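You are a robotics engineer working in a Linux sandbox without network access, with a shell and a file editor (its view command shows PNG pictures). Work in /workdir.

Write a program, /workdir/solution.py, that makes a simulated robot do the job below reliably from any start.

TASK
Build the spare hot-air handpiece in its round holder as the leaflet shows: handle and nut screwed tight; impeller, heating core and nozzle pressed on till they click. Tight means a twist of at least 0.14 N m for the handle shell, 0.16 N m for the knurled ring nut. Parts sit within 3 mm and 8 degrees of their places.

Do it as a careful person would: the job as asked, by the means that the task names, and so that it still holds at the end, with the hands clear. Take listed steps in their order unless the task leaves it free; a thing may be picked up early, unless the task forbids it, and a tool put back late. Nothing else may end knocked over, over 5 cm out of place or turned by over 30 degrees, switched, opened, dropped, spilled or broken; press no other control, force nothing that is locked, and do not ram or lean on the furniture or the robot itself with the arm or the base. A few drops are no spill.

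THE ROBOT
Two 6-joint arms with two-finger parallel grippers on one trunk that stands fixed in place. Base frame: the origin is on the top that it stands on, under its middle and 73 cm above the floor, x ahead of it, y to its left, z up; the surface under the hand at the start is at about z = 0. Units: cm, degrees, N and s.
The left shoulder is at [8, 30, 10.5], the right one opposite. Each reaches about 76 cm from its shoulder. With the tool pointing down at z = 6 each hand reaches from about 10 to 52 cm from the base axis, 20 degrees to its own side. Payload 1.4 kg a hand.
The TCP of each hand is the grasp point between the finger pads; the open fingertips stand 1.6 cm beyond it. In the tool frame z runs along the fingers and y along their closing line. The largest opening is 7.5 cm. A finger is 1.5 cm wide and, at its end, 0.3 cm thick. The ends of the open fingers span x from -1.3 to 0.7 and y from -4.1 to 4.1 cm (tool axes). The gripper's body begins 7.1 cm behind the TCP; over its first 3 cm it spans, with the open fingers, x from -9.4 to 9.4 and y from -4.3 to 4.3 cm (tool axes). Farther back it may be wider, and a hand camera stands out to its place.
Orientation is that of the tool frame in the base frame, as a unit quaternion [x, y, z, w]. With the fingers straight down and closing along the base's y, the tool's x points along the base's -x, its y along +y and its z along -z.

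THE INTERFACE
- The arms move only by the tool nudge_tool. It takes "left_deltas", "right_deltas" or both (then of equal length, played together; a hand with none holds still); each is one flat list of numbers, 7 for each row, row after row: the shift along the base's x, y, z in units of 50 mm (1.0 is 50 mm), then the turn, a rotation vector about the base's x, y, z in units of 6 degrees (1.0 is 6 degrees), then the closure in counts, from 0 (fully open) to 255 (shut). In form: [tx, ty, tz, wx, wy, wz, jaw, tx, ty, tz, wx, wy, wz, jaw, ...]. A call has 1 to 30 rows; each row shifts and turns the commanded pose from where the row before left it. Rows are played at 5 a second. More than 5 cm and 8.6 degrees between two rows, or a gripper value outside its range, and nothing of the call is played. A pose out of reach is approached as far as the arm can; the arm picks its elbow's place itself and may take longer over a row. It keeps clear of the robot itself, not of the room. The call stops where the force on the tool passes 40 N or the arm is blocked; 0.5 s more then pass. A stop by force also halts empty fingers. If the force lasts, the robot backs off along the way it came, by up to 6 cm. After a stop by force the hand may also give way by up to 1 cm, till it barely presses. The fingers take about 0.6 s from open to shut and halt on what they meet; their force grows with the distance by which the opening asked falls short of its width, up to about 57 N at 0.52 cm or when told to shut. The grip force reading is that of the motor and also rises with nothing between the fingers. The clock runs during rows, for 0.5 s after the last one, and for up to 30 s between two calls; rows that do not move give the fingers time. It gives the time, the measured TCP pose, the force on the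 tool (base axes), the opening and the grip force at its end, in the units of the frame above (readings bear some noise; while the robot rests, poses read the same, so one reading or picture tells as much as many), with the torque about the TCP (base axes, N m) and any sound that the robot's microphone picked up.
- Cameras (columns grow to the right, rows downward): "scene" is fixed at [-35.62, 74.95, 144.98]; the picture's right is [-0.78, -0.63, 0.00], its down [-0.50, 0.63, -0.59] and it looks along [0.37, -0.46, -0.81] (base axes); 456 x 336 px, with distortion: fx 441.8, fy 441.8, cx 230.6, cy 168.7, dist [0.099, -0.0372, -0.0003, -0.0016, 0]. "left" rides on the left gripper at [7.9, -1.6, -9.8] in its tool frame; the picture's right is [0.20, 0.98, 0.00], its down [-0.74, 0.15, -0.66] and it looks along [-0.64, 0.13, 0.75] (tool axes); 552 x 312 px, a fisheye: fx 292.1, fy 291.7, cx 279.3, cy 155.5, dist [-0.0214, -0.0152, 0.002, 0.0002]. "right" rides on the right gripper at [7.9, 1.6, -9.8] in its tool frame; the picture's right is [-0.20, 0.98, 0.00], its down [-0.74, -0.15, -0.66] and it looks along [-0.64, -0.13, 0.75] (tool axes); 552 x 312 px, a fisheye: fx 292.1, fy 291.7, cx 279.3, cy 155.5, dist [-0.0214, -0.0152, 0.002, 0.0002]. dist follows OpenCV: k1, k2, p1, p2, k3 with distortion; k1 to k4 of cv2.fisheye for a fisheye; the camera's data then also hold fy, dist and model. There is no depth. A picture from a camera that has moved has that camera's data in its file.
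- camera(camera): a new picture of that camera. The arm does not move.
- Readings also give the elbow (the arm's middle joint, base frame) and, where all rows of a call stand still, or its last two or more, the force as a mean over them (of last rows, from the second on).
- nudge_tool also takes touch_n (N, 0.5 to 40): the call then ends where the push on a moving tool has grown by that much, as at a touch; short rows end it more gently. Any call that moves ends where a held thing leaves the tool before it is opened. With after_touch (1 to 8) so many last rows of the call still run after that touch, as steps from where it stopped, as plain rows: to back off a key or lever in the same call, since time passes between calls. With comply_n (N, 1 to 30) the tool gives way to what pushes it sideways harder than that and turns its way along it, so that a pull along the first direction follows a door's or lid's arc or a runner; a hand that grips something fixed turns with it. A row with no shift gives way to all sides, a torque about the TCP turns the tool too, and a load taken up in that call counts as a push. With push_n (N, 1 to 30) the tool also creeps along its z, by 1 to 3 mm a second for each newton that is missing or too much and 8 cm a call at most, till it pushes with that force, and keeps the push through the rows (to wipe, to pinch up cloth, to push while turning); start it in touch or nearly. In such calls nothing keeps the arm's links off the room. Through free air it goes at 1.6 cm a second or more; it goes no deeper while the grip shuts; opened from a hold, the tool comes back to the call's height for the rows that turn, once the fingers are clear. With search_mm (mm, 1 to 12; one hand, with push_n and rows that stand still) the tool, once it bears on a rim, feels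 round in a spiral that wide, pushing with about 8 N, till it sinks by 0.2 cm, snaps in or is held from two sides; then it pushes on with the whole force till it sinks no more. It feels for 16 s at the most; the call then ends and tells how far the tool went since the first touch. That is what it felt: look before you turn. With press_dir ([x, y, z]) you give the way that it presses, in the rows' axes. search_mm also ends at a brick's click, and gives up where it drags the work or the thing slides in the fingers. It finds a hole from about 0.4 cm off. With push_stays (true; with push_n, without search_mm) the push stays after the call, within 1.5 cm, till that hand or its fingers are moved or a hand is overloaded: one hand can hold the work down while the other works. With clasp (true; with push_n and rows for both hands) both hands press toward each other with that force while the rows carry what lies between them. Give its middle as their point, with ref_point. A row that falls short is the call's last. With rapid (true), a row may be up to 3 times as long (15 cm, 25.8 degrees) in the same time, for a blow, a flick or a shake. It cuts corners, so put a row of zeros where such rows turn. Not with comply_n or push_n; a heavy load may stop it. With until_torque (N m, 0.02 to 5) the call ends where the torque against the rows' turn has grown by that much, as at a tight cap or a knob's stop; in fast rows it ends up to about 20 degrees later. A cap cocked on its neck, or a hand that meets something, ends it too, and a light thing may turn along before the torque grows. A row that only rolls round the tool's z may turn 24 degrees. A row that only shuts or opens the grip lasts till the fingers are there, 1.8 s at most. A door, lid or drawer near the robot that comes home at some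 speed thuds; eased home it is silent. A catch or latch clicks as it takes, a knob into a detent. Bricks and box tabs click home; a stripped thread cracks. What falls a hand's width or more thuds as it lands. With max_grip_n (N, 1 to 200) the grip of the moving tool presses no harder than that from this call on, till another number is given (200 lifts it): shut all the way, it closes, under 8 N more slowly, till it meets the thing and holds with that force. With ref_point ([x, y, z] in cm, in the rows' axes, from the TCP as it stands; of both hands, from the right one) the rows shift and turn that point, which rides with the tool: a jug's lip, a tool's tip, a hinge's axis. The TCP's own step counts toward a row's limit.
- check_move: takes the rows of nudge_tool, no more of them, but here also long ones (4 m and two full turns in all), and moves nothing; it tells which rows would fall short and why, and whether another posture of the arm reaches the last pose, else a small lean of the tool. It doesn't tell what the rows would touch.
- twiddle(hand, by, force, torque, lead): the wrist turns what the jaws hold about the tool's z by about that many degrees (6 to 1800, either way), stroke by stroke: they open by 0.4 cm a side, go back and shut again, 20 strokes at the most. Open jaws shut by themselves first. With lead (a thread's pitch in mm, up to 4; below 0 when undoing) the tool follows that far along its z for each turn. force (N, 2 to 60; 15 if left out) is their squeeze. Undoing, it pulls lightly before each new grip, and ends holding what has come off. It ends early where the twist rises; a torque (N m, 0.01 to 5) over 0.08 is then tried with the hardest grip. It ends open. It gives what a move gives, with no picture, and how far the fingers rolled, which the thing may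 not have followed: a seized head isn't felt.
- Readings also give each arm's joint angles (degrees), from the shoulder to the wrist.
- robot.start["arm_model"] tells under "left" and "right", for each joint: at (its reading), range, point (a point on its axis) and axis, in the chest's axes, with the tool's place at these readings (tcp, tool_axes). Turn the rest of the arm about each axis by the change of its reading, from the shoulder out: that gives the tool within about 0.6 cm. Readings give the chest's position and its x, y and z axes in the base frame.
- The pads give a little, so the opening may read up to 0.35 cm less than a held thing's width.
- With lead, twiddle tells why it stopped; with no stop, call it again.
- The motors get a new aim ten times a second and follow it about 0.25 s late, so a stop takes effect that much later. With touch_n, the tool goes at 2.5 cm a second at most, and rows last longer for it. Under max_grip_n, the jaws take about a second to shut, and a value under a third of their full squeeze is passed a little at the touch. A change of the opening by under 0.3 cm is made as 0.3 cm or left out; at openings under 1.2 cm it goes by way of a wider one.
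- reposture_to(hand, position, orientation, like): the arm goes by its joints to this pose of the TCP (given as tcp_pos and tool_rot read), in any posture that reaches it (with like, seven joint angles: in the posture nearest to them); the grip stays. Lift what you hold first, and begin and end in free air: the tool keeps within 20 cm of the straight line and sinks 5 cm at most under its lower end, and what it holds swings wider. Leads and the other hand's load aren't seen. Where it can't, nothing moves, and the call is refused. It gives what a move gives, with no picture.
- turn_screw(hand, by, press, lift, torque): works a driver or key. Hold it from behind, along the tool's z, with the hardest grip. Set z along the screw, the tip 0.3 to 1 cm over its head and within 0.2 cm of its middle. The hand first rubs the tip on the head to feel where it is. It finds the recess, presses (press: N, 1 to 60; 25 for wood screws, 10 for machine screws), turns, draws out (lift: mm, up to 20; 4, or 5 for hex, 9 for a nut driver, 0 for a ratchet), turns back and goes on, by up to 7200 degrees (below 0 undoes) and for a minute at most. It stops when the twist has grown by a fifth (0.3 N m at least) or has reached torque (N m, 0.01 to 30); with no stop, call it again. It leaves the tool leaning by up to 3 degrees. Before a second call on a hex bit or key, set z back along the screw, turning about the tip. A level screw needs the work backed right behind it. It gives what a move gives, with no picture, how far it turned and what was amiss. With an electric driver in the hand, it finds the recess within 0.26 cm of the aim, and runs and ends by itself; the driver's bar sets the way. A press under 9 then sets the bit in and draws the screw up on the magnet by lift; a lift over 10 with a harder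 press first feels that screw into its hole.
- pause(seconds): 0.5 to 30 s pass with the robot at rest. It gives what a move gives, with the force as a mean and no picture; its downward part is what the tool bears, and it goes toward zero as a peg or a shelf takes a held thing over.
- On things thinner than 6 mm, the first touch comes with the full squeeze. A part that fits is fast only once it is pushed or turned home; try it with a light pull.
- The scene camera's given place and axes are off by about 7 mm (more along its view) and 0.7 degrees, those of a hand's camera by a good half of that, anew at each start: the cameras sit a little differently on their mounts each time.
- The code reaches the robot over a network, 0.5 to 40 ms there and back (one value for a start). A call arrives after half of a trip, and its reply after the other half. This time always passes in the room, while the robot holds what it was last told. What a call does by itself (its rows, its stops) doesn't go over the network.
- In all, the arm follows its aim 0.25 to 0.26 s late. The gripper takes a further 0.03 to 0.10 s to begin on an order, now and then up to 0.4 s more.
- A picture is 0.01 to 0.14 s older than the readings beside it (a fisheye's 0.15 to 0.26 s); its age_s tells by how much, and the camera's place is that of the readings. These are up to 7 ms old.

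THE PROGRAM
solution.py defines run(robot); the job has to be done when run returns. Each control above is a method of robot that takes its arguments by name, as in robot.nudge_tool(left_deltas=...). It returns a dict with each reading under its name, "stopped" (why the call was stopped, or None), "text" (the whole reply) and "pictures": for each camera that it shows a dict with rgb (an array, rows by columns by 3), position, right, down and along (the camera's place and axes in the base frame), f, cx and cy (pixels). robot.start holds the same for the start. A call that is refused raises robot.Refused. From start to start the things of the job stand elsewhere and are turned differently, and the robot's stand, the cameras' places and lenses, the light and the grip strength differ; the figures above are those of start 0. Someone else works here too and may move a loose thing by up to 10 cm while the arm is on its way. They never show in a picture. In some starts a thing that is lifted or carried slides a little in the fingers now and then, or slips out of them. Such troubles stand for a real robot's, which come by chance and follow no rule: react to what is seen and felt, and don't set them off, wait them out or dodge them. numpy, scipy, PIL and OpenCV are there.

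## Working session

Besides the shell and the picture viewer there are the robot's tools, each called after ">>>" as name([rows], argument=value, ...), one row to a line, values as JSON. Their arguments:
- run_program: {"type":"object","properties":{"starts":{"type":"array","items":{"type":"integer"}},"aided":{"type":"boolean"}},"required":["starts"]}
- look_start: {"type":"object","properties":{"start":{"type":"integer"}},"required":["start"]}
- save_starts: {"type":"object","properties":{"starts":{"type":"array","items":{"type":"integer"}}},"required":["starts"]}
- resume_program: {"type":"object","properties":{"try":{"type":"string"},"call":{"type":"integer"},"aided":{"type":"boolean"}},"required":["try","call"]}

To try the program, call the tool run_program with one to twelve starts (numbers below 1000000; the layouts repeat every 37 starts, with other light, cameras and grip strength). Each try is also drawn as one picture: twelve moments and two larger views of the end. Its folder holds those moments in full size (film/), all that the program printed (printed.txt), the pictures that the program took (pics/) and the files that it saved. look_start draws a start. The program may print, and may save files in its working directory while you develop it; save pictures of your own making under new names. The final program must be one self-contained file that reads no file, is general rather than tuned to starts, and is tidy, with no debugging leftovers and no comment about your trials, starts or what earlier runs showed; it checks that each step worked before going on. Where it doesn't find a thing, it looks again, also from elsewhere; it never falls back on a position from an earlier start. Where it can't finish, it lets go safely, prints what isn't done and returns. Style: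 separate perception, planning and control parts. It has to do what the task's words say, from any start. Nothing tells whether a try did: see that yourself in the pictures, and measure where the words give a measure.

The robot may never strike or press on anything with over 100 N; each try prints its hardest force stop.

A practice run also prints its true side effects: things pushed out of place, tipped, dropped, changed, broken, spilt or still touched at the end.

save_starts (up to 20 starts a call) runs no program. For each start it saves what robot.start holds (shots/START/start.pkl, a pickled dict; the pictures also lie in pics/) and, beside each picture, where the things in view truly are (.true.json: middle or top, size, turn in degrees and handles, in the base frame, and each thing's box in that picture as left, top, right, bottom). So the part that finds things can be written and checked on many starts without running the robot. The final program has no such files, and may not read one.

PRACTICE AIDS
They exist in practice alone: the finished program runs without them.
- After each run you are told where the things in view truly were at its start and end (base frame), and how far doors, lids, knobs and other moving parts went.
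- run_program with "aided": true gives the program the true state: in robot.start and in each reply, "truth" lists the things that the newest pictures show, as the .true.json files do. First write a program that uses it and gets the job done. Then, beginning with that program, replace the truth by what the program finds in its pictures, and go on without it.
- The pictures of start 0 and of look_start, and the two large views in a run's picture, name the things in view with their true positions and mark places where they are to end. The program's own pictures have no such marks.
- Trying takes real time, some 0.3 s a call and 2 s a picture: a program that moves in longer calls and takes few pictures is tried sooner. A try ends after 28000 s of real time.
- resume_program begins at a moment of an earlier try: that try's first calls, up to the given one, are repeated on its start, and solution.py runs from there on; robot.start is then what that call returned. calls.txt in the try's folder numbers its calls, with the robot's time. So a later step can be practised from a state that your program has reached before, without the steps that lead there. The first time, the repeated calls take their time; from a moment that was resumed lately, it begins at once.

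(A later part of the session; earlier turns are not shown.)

```bash
cd /workdir; cat src/f_job.py
```

```text
class Scout:
    """Moves the arms through free air, and keeps the world up to date from their pictures."""

    def __init__(self, robot):
        self.rig, self.world = Rig(robot), World()
        self.arms, self.furniture = self.rig.arms, ROBOT_BLOCKS
        self.missing = {}  # the parts that are lost from sight, each with the place where it was last, if there is one

    def note(self, *words): pass  #DEV

    def room_round(self, arm):
        """The function that gives the room round an arm, and round its load, in any postures."""
        other = self.rig.other(arm)
        spheres = arm_spheres(other.calibration, other.q)
        load = None if arm.held is None else to_world(inverse(arm.grip), arm.held.shape.skin())
        return lambda q: room_for(self.world, arm.calibration, q, arm.gap, spheres, load)

    def travel(self, arm, goals):
        """Takes the arm to the first of these postures to which there is a free route. Gives its number."""
        barred = []
        for number, goal in enumerate(np.atleast_2d(goals)[:4]):
            for _ in range(4):
                corners = plan_route(self.room_round(arm), arm.calibration, arm.q, goal, barred)
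                if corners is None:
                    break
                barred.append(arm.follow(corners))
                if barred[-1] is None:
                    return number
        raise NoWay(f"there is no free way for the {arm.side} arm")

    def park(self, arm, clear_of=None):
        """Takes an arm out of the way, also of a posture that the other arm is going to have."""
        goals = parking(arm.calibration)
        room = self.room_round(arm)(goals)
        if clear_of is not None:
            spheres = arm_spheres(self.rig.other(arm).calibration, clear_of)
            room = np.minimum(room, arms_apart(arm_spheres(arm.calibration, goals), spheres) - 3)
        goals = goals[np.argsort(-np.minimum(room, 3), kind="stable")]
        if np.abs(arm.q - goals[0]).max() > 3 * DEG:
            self.travel(arm, goals)

    def look_round(self):
        """Pictures of the whole bench."""
        pictures = []
        for arm in self.arms.values():
            self.park(self.rig.other(arm))
            postures = sweep(arm.side)
            for posture in postures[self.room_round(arm)(postures) > 1.5]:
                with contextlib.suppress(Setback):
                    self.travel(arm, posture)
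                    pictures.append(self.rig.picture(arm))
        return pictures

    def look_at(self, target, ranges, count):
        """Pictures of a place from different sides."""
        pictures = []
        for arm in sorted(self.arms.values(), key=lambda arm: np.linalg.norm(arm.chain.base - target)):
            with contextlib.suppress(Setback):
                while len(pictures) < count:
                    other = self.rig.other(arm)
                    self.park(other)
                    self.travel(arm, plan_view(self.world, arm.calibration, arm.q, arm.gap, rings(target, 1.5, (-1.5, 1.5)),
                                               arm_spheres(other.calibration, other.q), ranges,
                                               [target - picture.eye for picture in pictures]))
                    pictures.append(self.rig.picture(arm))
        return pictures

    def watch(self, arm, tools, step, height, across=None):
        """Brings the other hand's camera, if it can, to where it sees the step's part at this height from the side.

        It looks square to a direction: unless one is given, to that in which the part can slide between the fingers.
        """
        watcher, shape = self.rig.other(arm), SHAPES[step.name]
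        spheres = np.vstack([arm_spheres(arm.calibration, arm.calibration.solve(tool)) for tool in tools])
        heights = np.r_[-1.2, np.linspace(0, min(shape.height, 5), 3)]
        points = rings(self.world.built["holder"].at(height), width_of(step.name) / 2, heights)
        postures = plan_view(self.world, watcher.calibration, watcher.q, watcher.gap, points, spheres, FROM_THE_SIDE,
                             [np.cross(EZ, tools[0][:3, 1]) if across is None else across], [(tools[0], arm.gap, arm.side)])
        with contextlib.suppress(NoWay):
            self.travel(watcher, postures)

    def survey(self):
        """Looks the bench over, calibrates the arms on what they see, and finds the holder and the parts."""
        self.world.fixtures = ROBOT_BLOCKS + keep_out(0, 90, 13.5, 34)
        for arm in self.arms.values():
            arm.slide(raised(arm.calibration, arm.tool), 3)
        pictures = self.look_round()
        calibrate_roughly(pictures)
        calibrate_on_landmarks(pictures, *BENCH)
        with contextlib.suppress(Setback):
            self.park(self.arms["right"])
        found = find_all(pictures, {})
        if "holder" not in found:
            for y in np.linspace(*BENCH[:, 1], 7)[1:-1]:
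                pictures += self.look_at(np.r_[BENCH[:, 0].mean(), y, 0], FROM_ABOVE, 2)
            found = find_all(pictures, found)
        if "holder" not in found:
            raise Setback("the holder was not found")
        holder = self.world.built["holder"] = found.pop("holder")
        self.furniture = ROBOT_BLOCKS + find_leaflets(pictures, holder) + find_trays(Chart(pictures, *self.workplace))
        self.world.loose = {name: body for name, body in found.items() if is_outside(body, self.furniture)}
        self.missing = {step.name: None for step in STEPS if step.name not in self.world.loose}
        self.world.fixtures = self.furniture + neighbours(self.world)
        self.note("survey", pictures)  #DEV

    @property
    def workplace(self):
        """The corners of the piece of the bench on which the parts can be."""
        return np.c_[BENCH[:, 0], self.world.built["holder"].foot[1] + np.array([-47, 50])]

    def review(self, pictures):
        """Checks the loose parts that new pictures show well. Those that are not where they were become missing."""
        for body in list(self.world.loose.values()):
            views = [view for view in best_views(pictures, body, 4) if np.linalg.norm(view.eye - body.middle) < 38
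                     and not view.hidden_by_links(body.middle[None], 5.5).any()]
            if views and follow_part(views, body, [other for other in self.world.bodies if other is not body])[1] < 0.2:
                self.note("gone", body, views)  #DEV
                self.lose(body.name, body.middle)

    def lose(self, name, place):
        self.world.loose.pop(name, None)
        self.missing[name] = place

    def search(self, pictures, low, high):
        """Searches a piece of the bench for all missing parts."""
        adjust(pictures, [], self.world.bodies, (3, 2, 1.5), play=1.5)
        self.review(pictures)
        for name, body in find_parts(pictures, list(self.missing), self.world.bodies, self.furniture, low, high).items():
            self.world.loose[name] = body
            del self.missing[name]
            self.note("found", body, pictures)  #DEV
        self.world.fixtures = self.furniture + neighbours(self.world)

    def look_over(self, name, place):
        """Searches round a place from above, keeping clear of wherever the part may stand there."""
        place = np.r_[np.clip(place[:2], *self.workplace), 0]
        self.world.fixtures.append(Block(make_pose(place), (11, 11, max(SHAPES[name].height, 2 * SHAPES[name].radius))))
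        pictures = self.look_at(place, FROM_ABOVE, 3)
        self.world.fixtures.pop()
        if pictures:
            self.search(pictures, *np.clip([place[:2] - 17, place[:2] + 17], *self.workplace))

    def look_for(self, name):
        """Looks for a missing part round the place where it was last, then all over the bench, then piece by piece."""
        place, self.missing[name] = self.missing[name], None
        if place is not None:
            self.look_over(name, place)
        if name in self.missing:
            self.search(self.look_round(), *self.workplace)
        for aside in (0, 24, -24):
            if name in self.missing:
                self.look_over(name, self.world.built["holder"].foot + (-6, aside, 0))


GRIP_FORCE = {"drum": 35, "motor": 25, "damper": 15, "impeller": 25, "handle": 40, "sleeve": 15, "trim": 20, "core": 30,
              "mica": 15, "barrel": 25, "insulator": 15, "nut": 25, "guard": 20, "nozzle": 30}
# The pads slip before a thread is harmed under the screwing grip. The last turn is slow, with a firmer one.
SCREWING_GRIP, TIGHTENING_GRIP, TIGHT_TORQUE, PRESSING_GRIP, HARDEST_PRESS = 25, 40, 0.25, 50, 32
# Where to try next, as twists from the place seen, when a part lands on a rim.
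PECKS = [np.r_[radius * heading(bearing * DEG), 0, 0, spin * DEG] for radius, bearing, spin in (
    (0, 0, 0), (0, 0, 0), (0.1, 0, 4), (0.1, 120, -4), (0.1, 240, 0), (0.18, 60, 8), (0.18, 180, -8), (0.18, 300, 0))]
HEIGHT_TOLERANCE, ATTEMPTS = 0.2, 9


class Worker(Scout):
    """What the hands do with one part: take it, set it down, slide it on, press it, screw it."""

    intent = None  # the arm that was last sent to work somewhere, and its tool pose there

    def approach(self, arm, tool, gap, distance=BACK_OFF):
        """Brings the open hand to stand off from a grip, and takes a picture from there."""
        goal, self.intent = arm.calibration.solve(backed_off(tool, distance)), (arm.side, tool)
        self.park(self.rig.other(arm), goal)
        self.travel(arm, goal)
        arm.open_to(gap)
        return self.rig.picture(arm)

    def close_in(self, arm, tool):
        """Slides the open fingers round a part."""
        arm.engaged = True
        arm.slide(backed_off(tool, 1.8), touch_n=10)
        arm.settle(backed_off(tool, 1.6), 0.15)
        arm.tare()
        arm.slide(backed_off(tool, 0.3), 0.5, touch_n=10)
        arm.settle(tool, 0.06)
        if np.linalg.norm(twist_between(arm.tool, tool)[:3]) > 0.35:
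            self.note("MET", twist_between(arm.tool, tool), way(arm.lead, arm.free_lead), arm.push, arm.force)  #DEV
            raise Setback(f"the {arm.side} hand's fingers met something")

    def pinch(self, arm, name, force):
        arm.shut(force)
        if not -0.45 < arm.gap - width_of(name) < 0.2:
            raise Setback(f"the fingers did not close on the {name}")

    def hold(self, arm, body, pose):
        """Notes that the hand holds a body, which the pads have centred from this pose in tool axes."""
        centred = make_pose(pose[:3, 3] * (1, 0, 1), swing(pose[:3, 2], unit(pose[:3, 2] * (1, 0, 1))) @ pose[:3, :3])
        arm.held, arm.grip = body, inverse(centred)

    def take(self, name, plan):
        """Takes a loose part from the bench, if it is still where the plan has it."""
        arm, planned = self.arms[plan.side], self.world.loose[name]
        picture = self.approach(arm, skewed(planned.pose @ plan.grip, plan.skew), plan.gap)
        body, worth = follow_part([picture], planned, [other for other in self.world.bodies if other is not planned])
        self.note("take", name, picture, body, twist_between(planned.pose, body.pose), worth)  #DEV
        if not worth > 0.25 or name == "drum" and stub_doubts([picture], body, body.pose[None]) > STUB_HIDDEN:
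            self.lose(name, planned.middle)
        self.review([picture])
        if any(place is not None for place in self.missing.values()):
            raise Moved("a part is not where it was")
        self.world.loose[name] = body
        if np.linalg.norm(body.middle - planned.middle) > 0.7:
            raise Moved(f"the {name} has shifted")
        seen = arm.tool @ inverse(picture.tool) @ body.pose
        try:
            self.close_in(arm, skewed(seen @ plan.grip, plan.skew))
            self.pinch(arm, name, GRIP_FORCE[name])
        except Setback:
            self.lose(name, body.middle)
            raise
        self.hold(arm, self.world.loose.pop(name), inverse(skewed(arm.tool, -plan.skew)) @ seen)
        self.note("gripped", arm.gap, width_of(name), twist_between(seen @ plan.grip, arm.tool))  #DEV
        arm.slide(shifted(arm.tool, 3.5 * EZ), 1.0)
        return arm

    def let_go(self, arm, name, distance=BACK_OFF, room=RELEASE_ROOM):
        self.withdraw(arm, open_gap(name, room), distance)

    def withdraw(self, arm, gap, distance):
        arm.held, arm.engaged = None, False
        arm.open_to(gap)
        reachable = [tool for share in (1, 0.7, 0.4) for tool in [backed_off(arm.tool, share * distance)]
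                     if arm.chain.room(arm.calibration.solve(tool)) > DEG]
        arm.slide(reachable[0] if reachable else shifted(arm.tool, EZ), 1.0)

    def set_down(self, arm, tools):
        """Sets the held part down on the bench, with the first of these tool poses that can be reached."""
        part, postures = arm.held, arm.calibration.solve(shifted(tools, 3.5 * EZ))
        self.intent = arm.side, tools[0]
        self.park(self.rig.other(arm), postures[0])
        tool = tools[self.travel(arm, postures)]
        self.find_load(arm, [self.rig.picture(arm)], [])
        lowest = min(lowest_point(part.name, tool @ inverse(arm.grip))[2], lowest_fingertip(tool, open_gap(part.name)))
        tool = shifted(tool, (0.1 - lowest) * EZ)
        arm.slide(shifted(tool, 0.6 * EZ), 0.8, touch_n=10)
        arm.settle(tool, 0.1)
        part.pose = settled(part.name, arm.load)
        self.world.loose[part.name] = on_bench(part, 0.45)
        self.let_go(arm, part.name, room=FINGER_ROOM)

    def find_load(self, arm, pictures, stack):
        """Finds how the held part sits in the hand, whose own picture is the first, and fits the stack with it."""
        own, part = pictures[0], arm.held
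        part.pose, part.parent = own.tool @ inverse(arm.grip), own
        find_in_hand(pictures, part, own.tool, stack)
        if part.name == "drum":
            find_stub(pictures, part, stack)
        part.expect([0.15, 0.03, 0.15], [0.7 * DEG, 3 * DEG, 0.7 * DEG], 2 * DEG if part.name == "drum" else 1e-3,
                    own.tool[:3, :3], own.tool[:3, 3], own)
        adjust(pictures, [part] + stack, [self.world.built["holder"], *self.world.loose.values()], (2, 1.5, 1, 1), play=2)
        self.note("slid", twist_between(inverse(arm.grip), inverse(own.tool) @ part.pose))  #DEV
        arm.grip = inverse(part.pose) @ own.tool

    def check_stack(self, pictures, others):
        if find_lean(pictures, [body for body in self.world.built.values() if body not in others], others):
            self.world.leaning = True
            raise Setback("the stack leans")

    def measure(self, arm, step, twice=False):
        """Finds the held part and the stack in both cameras. Gives the guide's pose as the arm's readings would have it.

        If told to, the watching camera then goes round to a second side, to see how far off the part is along its first view.
        """
        watcher, part = self.rig.other(arm), arm.held
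        pictures = [self.rig.picture(arm), self.rig.picture(watcher)]
< truncated lines 278-347 >
...Slides the held part home; where it lands on an edge, lifts it, looks again and tries a little to the side.

        A part that jams twice deep on its guide is left there: it comes free when the fingers no longer cock it.
        """
        height, jams = min(step.mouth, arm.load[2, 3]), 0
        low_enough = step.rest + early + np.clip((step.mouth - step.rest - early) / 2, 0.25, 0.4)
        for number, peck in enumerate(PECKS, tries):
            guide = nudged(self.measure(arm, step, twice=number % 3 == 1), peck)
            self.hover(arm, step, guide, height + 0.25, 0.04)
            self.descend(arm, step, guide, step.rest + (early or -0.3))
            height = arm.load[2, 3]
            jams += is_deep(step, height)
            aside = not is_deep(step, height) and np.linalg.norm(to_local(guide, arm.load[:3, 3])[:2]) > 0.33
            if height < low_enough and not aside or jams == 2:
                return
            self.hover(arm, step, guide, height + 0.4, 0.1)
        raise Setback(f"the {step.name} does not slide home")

    def regrip(self, arm, body, grip, distance):
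        """Puts the open fingers round a part on the stack. Gives its pose as the arm's readings would have it."""
        picture = self.approach(arm, body.pose @ grip, open_gap(body.name, 0.55), distance)
        holder, *stack = self.world.built.values()
        register(picture, [holder] + stack)
        adjust([picture], stack, [holder], (2, 1.5, 1), play=2)
        self.note("take", body.name, picture, body, np.zeros(6), 0.0)  #DEV
        axis = EZ if angle_between(body.axis, EZ) < COCKED else body.axis
        seen = arm.tool @ inverse(picture.tool) @ make_pose(body.foot, swing(body.axis, axis) @ body.pose[:3, :3])
        self.close_in(arm, seen @ grip)
        return seen

    def reach_for(self, step):
        """Puts the open fingers round the step's part on the stack, with a stiff arm. Gives the arm and the part's pose."""
        body = self.world.built[step.name]
        cost, side, grip = plan_press(self.world, self.rig.calibrations, body)
        self.note("PRESS", cost, side, (body.pose @ grip)[:3, 2])  #DEV
        if not np.isfinite(cost):
            raise Setback(f"no hand can reach the {step.name} on the stack")
        return self.arms[side], self.regrip(self.arms[side], body, grip, 3.5)

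    def press(self, arm, step):
        """Presses the part between the fingers straight down, harder and harder. Tells whether it clicked."""
        self.pinch(arm, step.name, PRESSING_GRIP)
        arm.tare()
        start = arm.tool
        for _ in range(HARDEST_PRESS // 3):
            sunk = start[2, 3] - arm.tool[2, 3]
            if self.rig.clicked or sunk > step.rest - step.seat + 1.5:
                break
            drift = arm.calibration.solve(shifted(start, -sunk * EZ)) - arm.calibration.solve(arm.tool)
            if arm.play([arm.motors + 0.7 * drift] * 2, rests=2, lead=arm.lead + arm.lead_for(3))["stopped"]:
                break
            self.note("   press", twist_between(start, arm.tool), arm.push, arm.force)  #DEV
        arm.relax()
        return self.rig.clicked

    def stroke(self, arm, name, centre, angle, pace, force):
        """Grips a part and turns it clockwise, pressing lightly. Gives why that stopped, if it did, and the last twist."""
        self.pinch(arm, name, force)
        arm.tare()
        reply = arm.circle(centre, -angle, pace, rests=2, lead=arm.lead + arm.lead_for(2), until_torque=TIGHT_TORQUE)
        twist = arm.torque[2]
        self.note("   stroke", arm.torque, arm.force, arm.gap, arm.tool[2, 3], force)  #DEV
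        arm.relax()
        return reply["stopped"] or "", twist

    def screw(self, step):
        """Turns a part clockwise, stroke by stroke, until a slow stroke is stopped by the twist. Gives the arm."""
        body = self.world.built[step.name]
        cost, side, grips = plan_strokes(self.world, self.rig.calibrations, body)
        self.note("STROKES", cost, side, len(grips), (body.pose @ grips[0])[:3, 2])  #DEV
        if not np.isfinite(cost):
            raise Setback(f"no hand can turn the {step.name}")
        arm, span, turned, snug = self.arms[side], (len(grips) - 1) * 15 * DEG, 0, False
        seen = self.regrip(arm, body, grips[0], BACK_OFF)
        while turned < 4.5 * 2 * np.pi:
            start = shifted(seen, -np.clip(seen[2, 3] - step.seat, 0, min(0.03 * turned, 0.3)) * EZ) @ grips[0]
            arm.circle(seen[:3, 3], wrap(azimuth(start[:3, 1]) - azimuth(arm.tool[:3, 1])))
            arm.settle(start, 0.1)
            angle, pace, force = (28 * DEG, DEG, TIGHTENING_GRIP) if snug else (span, 7 * DEG, SCREWING_GRIP)
            stop, twist = self.stroke(arm, step.name, seen[:3, 3], angle, pace, force)
            if snug and "torque" in stop:
                self.let_go(arm, step.name)
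                return arm
            arm.open_to(open_gap(step.name, 0.55))
            turned, snug = turned + angle, bool(stop) or twist > TIGHT_TORQUE / 2
        raise Setback(f"the {step.name} does not come tight")


class Job(Worker):
    """The steps of the leaflet in their order, each one checked, and tried in other ways until it has worked."""

    def __init__(self, robot):
        super().__init__(robot)
        self.done = []

    def run(self):
        try:
            self.survey()
            for step in STEPS:
                self.do(step)
                self.done.append(step.name)
                self.note("done", step)  #DEV
        except TROUBLES as setback:
            print(f"Stopped, as {setback}. Not done:", ", ".join(step.name for step in STEPS[len(self.done):]))
        for arm in self.arms.values():
            with contextlib.suppress(*TROUBLES):
                self.free_hand(arm)
            with contextlib.suppress(*TROUBLES):
                self.park(arm)

    def do(self, step):
        self.rig.clicked, self.world.mishaps = False, []
        for attempt in range(ATTEMPTS):
            try:
                if attempt:
                    self.recover()
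                if step.name == "handle" and step.name not in self.world.built:
                    self.make_room(step)
                if step.name not in self.world.built:
                    self.put_on(step)
                return self.finish(step)
            except TROUBLES as setback:
                print(f"Trying again, as {setback}.")
                if self.intent is not None and not isinstance(setback, Moved):
                    self.world.mishaps.append(self.intent)
                self.intent = None
                self.note("SETBACK", setback)  #DEV
        raise Setback(f"the {step.name} could not be fitted")

    def free_hand(self, arm):
        """Sets down what a hand holds, or leaves it on its guide, or takes the open hand back from what it has met."""
        if arm.held is not None:
            name, place, step = arm.held.name, arm.load[:3, 3], STEPS[len(self.done)]
            over_stack = name == step.name and np.linalg.norm((place - self.world.built["holder"].foot)[:2]) < 1.5
            if over_stack and (arm.slipped or is_deep(step, place[2])):
                self.world.build(step, step.rest)
                return self.let_go(arm, name)
            if not arm.slipped:
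                arm.slide(shifted(arm.tool, over_stack * max(self.world.top + HOVER - place[2], 0) * EZ), 0.6)
                tools = plan_set_down(self.world, arm.calibration, name, arm.grip)
                if len(tools) == 0:
                    raise Setback(f"there is no place for the {name}")
                return self.set_down(arm, tools[:4])
            arm.held = None
            self.lose(name, place)
        if arm.engaged:
            self.withdraw(arm, arm.opening, 3.5)

    def recover(self):
        """Frees the hands after a setback, and finds out where the parts are."""
        for arm in self.arms.values():
            self.free_hand(arm)
        if self.world.leaning:
            self.straighten()
        for name in [name for name, place in self.missing.items() if place is not None]:
            if name in self.missing:
                self.look_for(name)

    def rebuild(self):
        """Notes that the stack stands upright. Gives the steps whose parts are on it."""
        steps = [step for step in STEPS if step.name in self.world.built]
        for step in steps:
            self.world.build(step, step.seat if step.name in self.done else step.rest)
        return steps

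    def straighten(self):
        """Looks at the stack from the side. If it still leans, takes it by a part and stands it upright."""
        pictures = self.look_at(self.world.built["holder"].at(0.7 * self.world.top), FROM_THE_SIDE, 3)
        step = [step for step in self.rebuild() if stays_put(step)][-1]
        body = self.world.built[step.name]
        upright = body.pose
        if find_lean(pictures, list(self.world.built.values())):
            self.note("LEAN", step.name, pictures, body)  #DEV
            arm, _ = self.reach_for(step)
            self.pinch(arm, step.name, GRIP_FORCE[step.name])
            arm.slide(upright @ inverse(body.pose) @ arm.tool, 0.3, rests=2, touch_n=15)
            self.let_go(arm, step.name, 3.5)
            self.rebuild()
        self.world.leaning = False

    def shift_aside(self, name):
        plan = Transfers(self.world, self.rig.calibrations, name).aside()
        self.note("ASIDE", name, plan.cost)  #DEV
        if np.isfinite(plan.cost):
            self.set_down(self.take(name, plan), (plan.goal @ plan.grip)[None])

    def make_room(self, step):
        """Moves those parts away from the holder that no hand could take once the stack has grown."""
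        for later in STEPS[STEPS.index(step) + 1:]:
            body = self.world.loose.get(later.name)
            if body is not None and np.linalg.norm(body.middle - self.world.built["holder"].foot) < 13:
                plan = Transfers(world_at(self.world, later), self.rig.calibrations, later.name).to_stack(later)
                if plan.cost > 2 * RELAY_COST + 4:
                    self.shift_aside(later.name)

    def put_on(self, step):
        """Takes the step's part, by way of the bench if it needs another grip, and slides it on its guide."""
        if step.name in self.missing:
            self.look_for(step.name)
        if step.name in self.missing:  # nowhere on the bench, so the stack is the place to look
            del self.missing[step.name]
            self.world.build(step, step.rest)
            return
        for _ in range(4):
            plan = Transfers(self.world, self.rig.calibrations, step.name).to_stack(step)
            self.note("PLAN", step.name, plan)  #DEV
            if not np.isfinite(plan.cost):
                self.clear_round(step.name)
            elif plan.early is None:
                self.set_down(self.take(step.name, plan), (plan.goal @ plan.grip)[None])
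            else:
                arm = self.take(step.name, plan)
                return self.slide_on(arm, step, self.bring(arm, step, plan))
        raise Setback(f"there is no way to bring the {step.name} to the stack")

    def clear_round(self, name):
        """Moves a part that is hemmed in, or else one of its nearest neighbours."""
        place = self.world.loose[name].middle
        for body in sorted(self.world.loose.values(), key=lambda body: body.distance(place))[:3]:
            self.shift_aside(body.name)
            if self.world.loose[body.name] is not body:
                return
        self.lose(name, place)
        raise Setback(f"no hand can take the {name} where it is seen")

    def slide_on(self, arm, step, early):
        """Lowers the held part to its rest, presses it home if this grip allows, and lets go."""
        for tries in range(3):
            self.lower(arm, step, early, tries)
            if step.finish != "click" or early or stays_put(step) and press_cost(arm.calibration, arm.tool) > REGRIP_COST + 1:
                break
            if self.press(arm, step) or stays_put(step):
                break
            arm.slide(shifted(arm.tool, (step.mouth + 0.6 - arm.load[2, 3]) * EZ), 0.6)
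        else:
            raise Setback(f"the {step.name} did not click")
        self.world.build(step, step.seat if self.rig.clicked else step.rest)
        self.let_go(arm, step.name)

    def height_on_stack(self, step, expected):
        """How high the step's part sits. If the cameras do not confirm what is expected, one looks from elsewhere."""
        pictures = [self.rig.picture(arm) for arm in self.arms.values()]
        for again in (False, True):
            part = self.world.build(step, expected)
            if again:
                pictures = self.look_at(part.middle, FROM_THE_SIDE, 3) or pictures
            self.check_stack(pictures, [part])
            worth = find_on_stack(pictures, part, [body for body in self.world.built.values() if body is not part],
                                  np.arange(step.seat - 0.3, step.mouth + 0.3, 0.05), np.array([7, 13, 20] * again) * DEG)
            self.note("HEIGHT", step.name, pictures, part, expected, worth)  #DEV
            height = part.foot[2] + part.shape.radius * max(angle_between(part.axis, EZ) - COCKED, 0)
            if worth > 0.33 and abs(height - expected) < HEIGHT_TOLERANCE:
                return self.world.build(step, expected).foot[2]
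        if not worth > 0.22:
            self.lose(step.name, self.world.built.pop(step.name).middle)
            raise Setback(f"the {step.name} is not on the stack")
        return height

    def finish(self, step):
        """Checks that the part has come to its rest, then presses or screws it home, and checks that too."""
        clicked = step.finish == "click" and self.rig.clicked
        if self.height_on_stack(step, step.seat if clicked else step.rest) > step.rest + HEIGHT_TOLERANCE and not clicked:
            arm, seen = self.reach_for(step)
            self.pinch(arm, step.name, GRIP_FORCE[step.name])
            self.hold(arm, self.world.built.pop(step.name), inverse(arm.tool) @ seen)
            self.watch(arm, [arm.tool, self.aim(arm, step, self.world.built[step.guide].pose, step.rest)], step, seen[2, 3])
            self.slide_on(arm, step, self.release_height(arm, step, 0))
            raise Setback(f"the {step.name} had stuck")
        if step.finish == "click" and not clicked:
            arm, _ = self.reach_for(step)
            clicked = self.press(arm, step)
            self.let_go(arm, step.name, 3.5)
            if not clicked:
                raise Setback(f"the {step.name} did not click")
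        elif step.finish == "screw":
            arm = self.screw(step)
            self.watch(arm, [arm.tool], step, step.seat)
            if self.height_on_stack(step, step.seat) > step.seat + HEIGHT_TOLERANCE:
                raise Setback(f"the {step.name} is not home")
        self.world.build(step, step.seat)


def run(robot):
    Job(robot).run()
```

```bash
cd /workdir; sed -n 274,352p src/f_job.py
```

```text
        If told to, the watching camera then goes round to a second side, to see how far off the part is along its first view.
        """
        watcher, part = self.rig.other(arm), arm.held
        pictures = [self.rig.picture(arm), self.rig.picture(watcher)]
        holder, *stack = self.world.built.values()
        part.pose = arm.load
        if part.foot[2] > self.world.top:
            self.check_stack(pictures, [part])
        for picture in pictures:
            register(picture, [holder] + stack, [part])
        self.find_load(arm, pictures, stack)
        if twice:
            sight = unit(part.middle - pictures[1].eye)
            low = self.aim(arm, step, self.world.built[step.guide].pose, step.rest)
            self.watch(arm, [arm.tool, low, backed_off(low, BACK_OFF)], step, part.foot[2], sight)
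            pictures.append(self.rig.picture(watcher))
            register(pictures[2], [holder] + stack, [part])
            find_along(sight, pictures[0], pictures[2], part, stack)
            self.find_load(arm, pictures, stack)
            arm.bias = pictures[0].play
        self.note("measure", step.name, pictures, part, self.world.built[step.guide])  #DEV
        return arm.tool @ inverse(pictures[0].tool) @ self.world.built[step.guide].pose

    def aim(self, arm, step, guide, height):
        """The tool pose that has the held part's foot at this height on the guide's axis."""
        now = arm.load
        rotation = guide[:3, :3] if step.name == "drum" else swing(now[:3, 2], guide[:3, 2]) @ now[:3, :3]
        return make_pose(guide[:3, 3] + guide[:3, 2] * (height - guide[2, 3]) / guide[2, 2], rotation) @ arm.grip

    def hover(self, arm, step, guide, height, tolerance):
        arm.settle(self.aim(arm, step, guide, height), tolerance, inverse(arm.grip)[:3, 3])

    def bring(self, arm, step, plan):
        """Carries the held part over the stack and lines it up just above its mouth. Gives the height to let it go at."""
        above = self.world.top + HOVER
        tools = [shifted(plan.goal, (h - step.rest) * EZ) @ arm.grip for h in (step.mouth + 0.4, above, step.rest)]
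        self.intent = arm.side, tools[2]
        self.park(self.rig.other(arm), arm.calibration.solve(tools[1]))
        self.travel(arm, arm.calibration.solve(plan_stops(self.world, arm.calibration, step.name, tools[1])))
        self.note("STOP", (arm.tool - tools[1])[:3, 3])  #DEV
        self.watch(arm, tools + [backed_off(tools[2], BACK_OFF), arm.tool], step, step.mouth + 0.4)
        guide = self.measure(arm, step)
        early = self.release_height(arm, step, plan.early)
        if arm.load[2, 3] < above - 0.4:
            arm.slide(shifted(arm.tool, (above - arm.load[2, 3]) * EZ), 0.6)
        arm.slide(self.aim(arm, step, guide, above), 0.8, touch_n=8)
        self.hover(arm, step, guide, above - 0.2, 0.1)
        arm.slide(self.aim(arm, step, guide, step.mouth + 0.6), 0.6, touch_n=8)
        self.hover(arm, step, guide, step.mouth + 0.4, 0.06)
        return early

    def release_height(self, arm, step, planned):
        tool = self.aim(arm, step, self.world.built[step.guide].pose, step.rest)
        early = release_height(self.world, arm.calibration, step, tool, planned)
        if early is None:
            raise Setback(f"the {step.name} sits too badly in the hand")
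        return early

    def descend(self, arm, step, guide, goal):
        """Lowers the held part along the guide until it is at the goal or meets resistance."""
        arm.tare()
        for _ in range(30):
            height = arm.load[2, 3]
            entering = not is_deep(step, height)
            if height < goal + 0.05 or arm.push > (1.5 if height < step.rest + 0.2 else 2.5 if entering else 5):
                break
            stride = 0.5 if entering or arm.push > 1.5 else 1.5
            if arm.slide(self.aim(arm, step, guide, max(height - stride, goal - 0.15)), 0.5, rests=1)["stopped"]:
                break
        self.note("   down", arm.load[2, 3], to_local(guide, arm.load[:3, 3])[:2] * 10, arm.push, arm.force)  #DEV
        arm.relax()

    def lower(self, arm, step, early, tries):
        """Slides the held part home; where it lands on an edge, lifts it, looks again and tries a little to the side.

        A part that jams twice deep on its guide is left there: it comes free when the fingers no longer cock it.
        """
        height, jams = min(step.mouth, arm.load[2, 3]), 0
        low_enough = step.rest + early + np.clip((step.mouth - step.rest - early) / 2, 0.25, 0.4)
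```

```bash
cd /workdir; cut -c1-260 runs/042_start20/log.txt | sed -n 60,139p
```

```text
283 t=417 w=290 measure handle z 9.53 tilt 2.0/2 err [-5.   3.4 -1.2] | rel [ 6.9 -6.2] sup [ 0.42 -1.    0.56  0.5 ] play [0.4 0.2]
288 t=422 w=294 slid [ 0.4  0.  -1.   0.   0.5 -0. ]
288 t=422 w=294 measure handle z 5.01 tilt 0.3/1 err [-5.5  3.1 -1.4] | rel [ 1.1 -0.9] sup [ 0.36 -1.    0.62  0.46] play [0.4 0.2]
301 t=435 w=300    down 4.39 [-3.46  1.81] 2.02 [-1.5  1.2  2. ]
312 t=442 w=306 slid [ 1.7 -0.2  1.1  0.  -0.4 -0.1]
314 t=448 w=312 slid [-1.2  0.5 -0.1 -0.1 -0.1  0.3]
314 t=448 w=312 measure handle z 4.49 tilt 0.6/1 err [-6.2  2.6 -1.6] | rel [ 0.1 -0. ] sup [ 0.43 -1.    0.58  0.73  0.61  0.55] play [0.6 0.1 0.1]
318 t=454 w=316    down 4.38 [-4.43  1.47] 1.87 [-2.3 -0.5 -1. ]
327 t=460 w=321 slid [-0.6 -0.4 -0.7  0.1  0.6 -0.3]
327 t=460 w=321 measure handle z 4.74 tilt 0.4/0 err [-5.6  2.2 -1.1] | rel [ 0.3 -0.1] sup [ 0.45 -1.    0.58  0.26] play [0.7 0.2]
338 t=470 w=327    down 4.46 [-3.27  2.18] 1.60 [0.1 0.  0.2]
345 t=474 w=332 slid [ 0.4 -0.  -1.1  0.   0.8 -0. ]
345 t=474 w=332 measure handle z 4.79 tilt 0.6/0 err [-5.4  2.1 -0.6] | rel [ 0.2 -0.2] sup [ 0.51 -1.    0.56  0.29] play [0.6 0.1]
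351 t=480 w=336    down 4.42 [-4.36  2.39] 1.85 [ 0.9 -1.  -0.2]
362 t=487 w=342 slid [-0.5 -0.1  1.3  0.  -0.3 -0.1]
364 t=495 w=350 slid [-0.  -0.   0.2  0.  -0.3 -0. ]
364 t=495 w=350 measure handle z 4.44 tilt 0.5/1 err [-5.8  2.4 -1.1] | rel [ 0.4 -0.5] sup [ 0.52 -1.    0.59  0.48  0.63  0.57] play [0.9 0.2 0.1]
373 t=505 w=355    down 4.51 [-3.47  1.54] 1.98 [-0.3  0.4  0.6]
384 t=512 w=362 slid [ 0.4  0.1 -1.2 -0.   0.7  0.1]
384 t=512 w=362 measure handle z 4.90 tilt 0.1/1 err [-6.5  2.5 -1.5] | rel [ 1.  -0.1] sup [ 0.56 -1.    0.61  0.29] play [0.9 0.1]
396 t=523 w=368    down 4.49 [-3.74  2.92] 1.87 [-1.4  0.2  0.8]
401 t=525 w=372 slid [ 0.3 -0.3 -0.5  0.   0.2 -0.1]
401 t=525 w=372 measure handle z 4.72 tilt 0.4/1 err [-5.7  2.9 -1.3] | rel [-0.3 -1.4] sup [ 0.54 -1.    0.64  0.31] play [1.  0.1]
413 t=537 w=379    down 4.45 [-4.74  2.51] 1.75 [-0.3  1.3 -0.1]
418 t=539 w=382 slid [ 0.1  0.2 -0.5 -0.   0.2  0.1]
420 t=547 w=389 slid [-0.1 -0.1 -0.   0.  -0.  -0.1]
420 t=547 w=389 measure handle z 4.70 tilt 0.2/1 err [-5.5  2.3 -1.5] | rel [ 0.5 -0.2] sup [ 0.52 -1.    0.63  0.4   0.52  0.25] play [1.1 0.1 0.2]
432 t=559 w=396    down 4.49 [-3.51  2.48] 1.93 [-0.4  2.2  1.2]
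438 t=564 w=398 SETBACK the handle does not slide home @ ['put_on', 'slide_on', 'lower']
442 t=579 w=412 slid [ -9.    0.6  21.3  -0.1 -11.5   0.2]
449 t=585 TRUTH-MOVED handle [19.7, 36.0, 3.5] -> [19.7, 36.0, 2.8] tilt 86 90 last seen call 448
450 t=588 w=418 PLAN handle cost 2.3 left early 0.0 skew 0 from [19. 36.  2.] tool [-0.3   0.53 -0.79] -> [ 0.84  0.22 -0.5 ] to [32. 14.  4.]
453 t=592 w=419 take handle z 3.22 tilt 97.3/90 err [-6.7  6.4 -4.2] moved [-3.8  4.5 -0.5 -0.4 -0.3  0.4] worth 0.31
458 t=600 w=422 gripped 3.26 3.40 [-0.6  0.7 -1.  -0.1 -0.1 -0.1]
460 t=606 w=427 STOP [-0.79  0.82  1.53]
463 t=612 w=433 slid [-1.1 -1.1  2.   0.5 -8.  -0.8]
463 t=612 w=433 measure handle z 9.09 tilt 6.3/6 err [-6.2  3.6 -1. ] | rel [  8.5 -10.1] sup [ 0.38 -1.    0.66  0.12] play [0.2 0.2]
475 t=621 w=441 slid [ 1.4  0.5 -2.9 -0.2  3.9  0.2]
475 t=621 w=441 measure handle z 5.39 tilt 2.8/3 err [-6.2  2.9 -0.7] | rel [-2.1  0.9] sup [0.44 0.33 0.54 0.17] play [0.4 0.2]
483 t=629 w=447    down 5.20 [-5.65 -0.66] 3.30 [3.1 2.8 9.6]
494 t=636 w=453 slid [-0.1  0.2  0.3 -0.1 -0.6  0.2]
496 t=641 w=458 slid [-0.2  0.   0.2 -0.  -0.   0.1]
496 t=641 w=458 measure handle z 5.50 tilt 0.5/0 err [-6.4  2.8 -0.5] | rel [0.  0.4] sup [0.45 0.17 0.49 0.14 0.56 0.29] play [0.5 0.3 0.2]
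503 t=649 w=463    down 5.24 [-5.05 -0.8 ] 3.03 [2.3 1.9 9.7]
509 t=652 w=467 slid [ 0.  -0.1 -0.1  0.1 -0.2 -0.1]
509 t=652 w=467 measure handle z 5.49 tilt 0.2/0 err [-7.1  2.3 -0.6] | rel [ 0.3 -0. ] sup [0.39 0.12 0.59 0.25] play [0.6 0.2]
520 t=662 w=473    down 5.28 [-4.24 -0.76] 3.14 [1.8 2.4 8. ]
531 t=669 w=479 slid [-0.3 -0.1  0.6  0.  -1.1 -0. ]
531 t=669 w=479 measure handle z 5.52 tilt 0.8/0 err [-6.9  2.9 -1.3] | rel [ 0.6 -0.1] sup [0.36 0.03 0.62 0.25] play [0.4 0.3]
538 t=676 w=484    down 5.45 [-2.8  -0.54] 3.40 [0.4 0.7 6.8]
549 t=682 w=491 slid [-0.9 -0.1  2.   0.  -1.8 -0. ]
551 t=689 w=497 slid [-0.   0.  -0.  -0.   0.2  0. ]
551 t=689 w=497 measure handle z 5.56 tilt 1.3/1 err [-5.8  3.4 -0.9] | rel [ 0.6 -0.5] sup [0.37 0.36 0.58 0.29 0.6  0.31] play [0.2 0.3 0.1]
562 t=699 w=503    down 5.53 [-2.51 -1.25] 3.18 [-0.2  0.8  4.1]
569 t=703 w=508 slid [ 3.2  0.1  1.2 -0.   0.8 -0. ]
569 t=703 w=508 measure handle z 5.92 tilt 0.7/1 err [-6.   1.9 -1.3] | rel [1.1 1.2] sup [ 0.21 -1.    0.55  0.14] play [0.1 0.2]
578 t=712 w=514    down 5.12 [-4.1  -0.05] 3.27 [ 0.8 -0.2  1.9]
589 t=719 w=521 slid [-1.5  0.2 -4.9 -0.   3.3  0.1]
589 t=719 w=521 measure handle z 5.89 tilt 3.2/4 err [-6.7  3.1 -1.7] | rel [0.8 0. ] sup [0.4  0.   0.62 0.16] play [0.3 0.2]
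600 t=729 w=528    down 5.25 [-5.27 -1.33] 3.16 [1.7 1.7 8.1]
606 t=732 w=532 slid [-0.5 -0.2  0.3  0.1 -0.5 -0.2]
608 t=738 w=537 slid [ 0.1 -0.1 -0.   0.1 -0.  -0.1]
608 t=738 w=537 measure handle z 5.43 tilt 0.5/1 err [-5.9  3.8 -1.2] | rel [-0.3 -0.9] sup [0.42 0.1  0.65 0.33 0.48 0.14] play [0.4 0.2 0.1]
615 t=745 w=542    down 5.31 [-4.92 -1.87] 2.94 [1.  0.8 7.8]
624 t=752 w=546 SETBACK the handle does not slide home @ ['put_on', 'slide_on', 'lower']
628 t=760 w=553 slid [-4.5 -0.1  5.5  0.1 -5.1 -0.1]
632 t=765 TRUTH-MOVED handle [40.0, 34.0, 10.1] -> [34.4, 34.1, 10.1] tilt 0 0 last seen call 631
632 t=767 w=558 PLAN handle cost 0.2 left early 0.0 skew 0 from [41. 35.  7.] tool [ 0.33  0.09 -0.94] -> [ 0.24 -0.24 -0.94] to [32. 14.  4.]
633 t=767 TRUTH-MOVED handle [34.4, 34.1, 10.1] -> [33.0, 34.2, 10.1] tilt 0 0 last seen call 632
635 t=771 w=560 take handle z 0.00 tilt 0.0/0 err [ 84.2  -1.5 -35.5] moved [ 5.1 -5.2  0.  -0.  -0.   0. ] worth -0.04
635 t=771 w=560 SETBACK a part is not where it was @ ['put_on', 'take']
CRASH Traceback (most recent call last):
  File "solution.py", line 2924, in run
    job.do(step); job.done.append(step.name); job.note('done',step)
    ~~~~~~^^^^^^
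  File "solution.py", line 2645, in do
    raise Setback(f"the {step.name} could not be fitted")
<run_path>.Setback: the handle could not be fitted

END ['impeller'] 4 t=771 w=560
```

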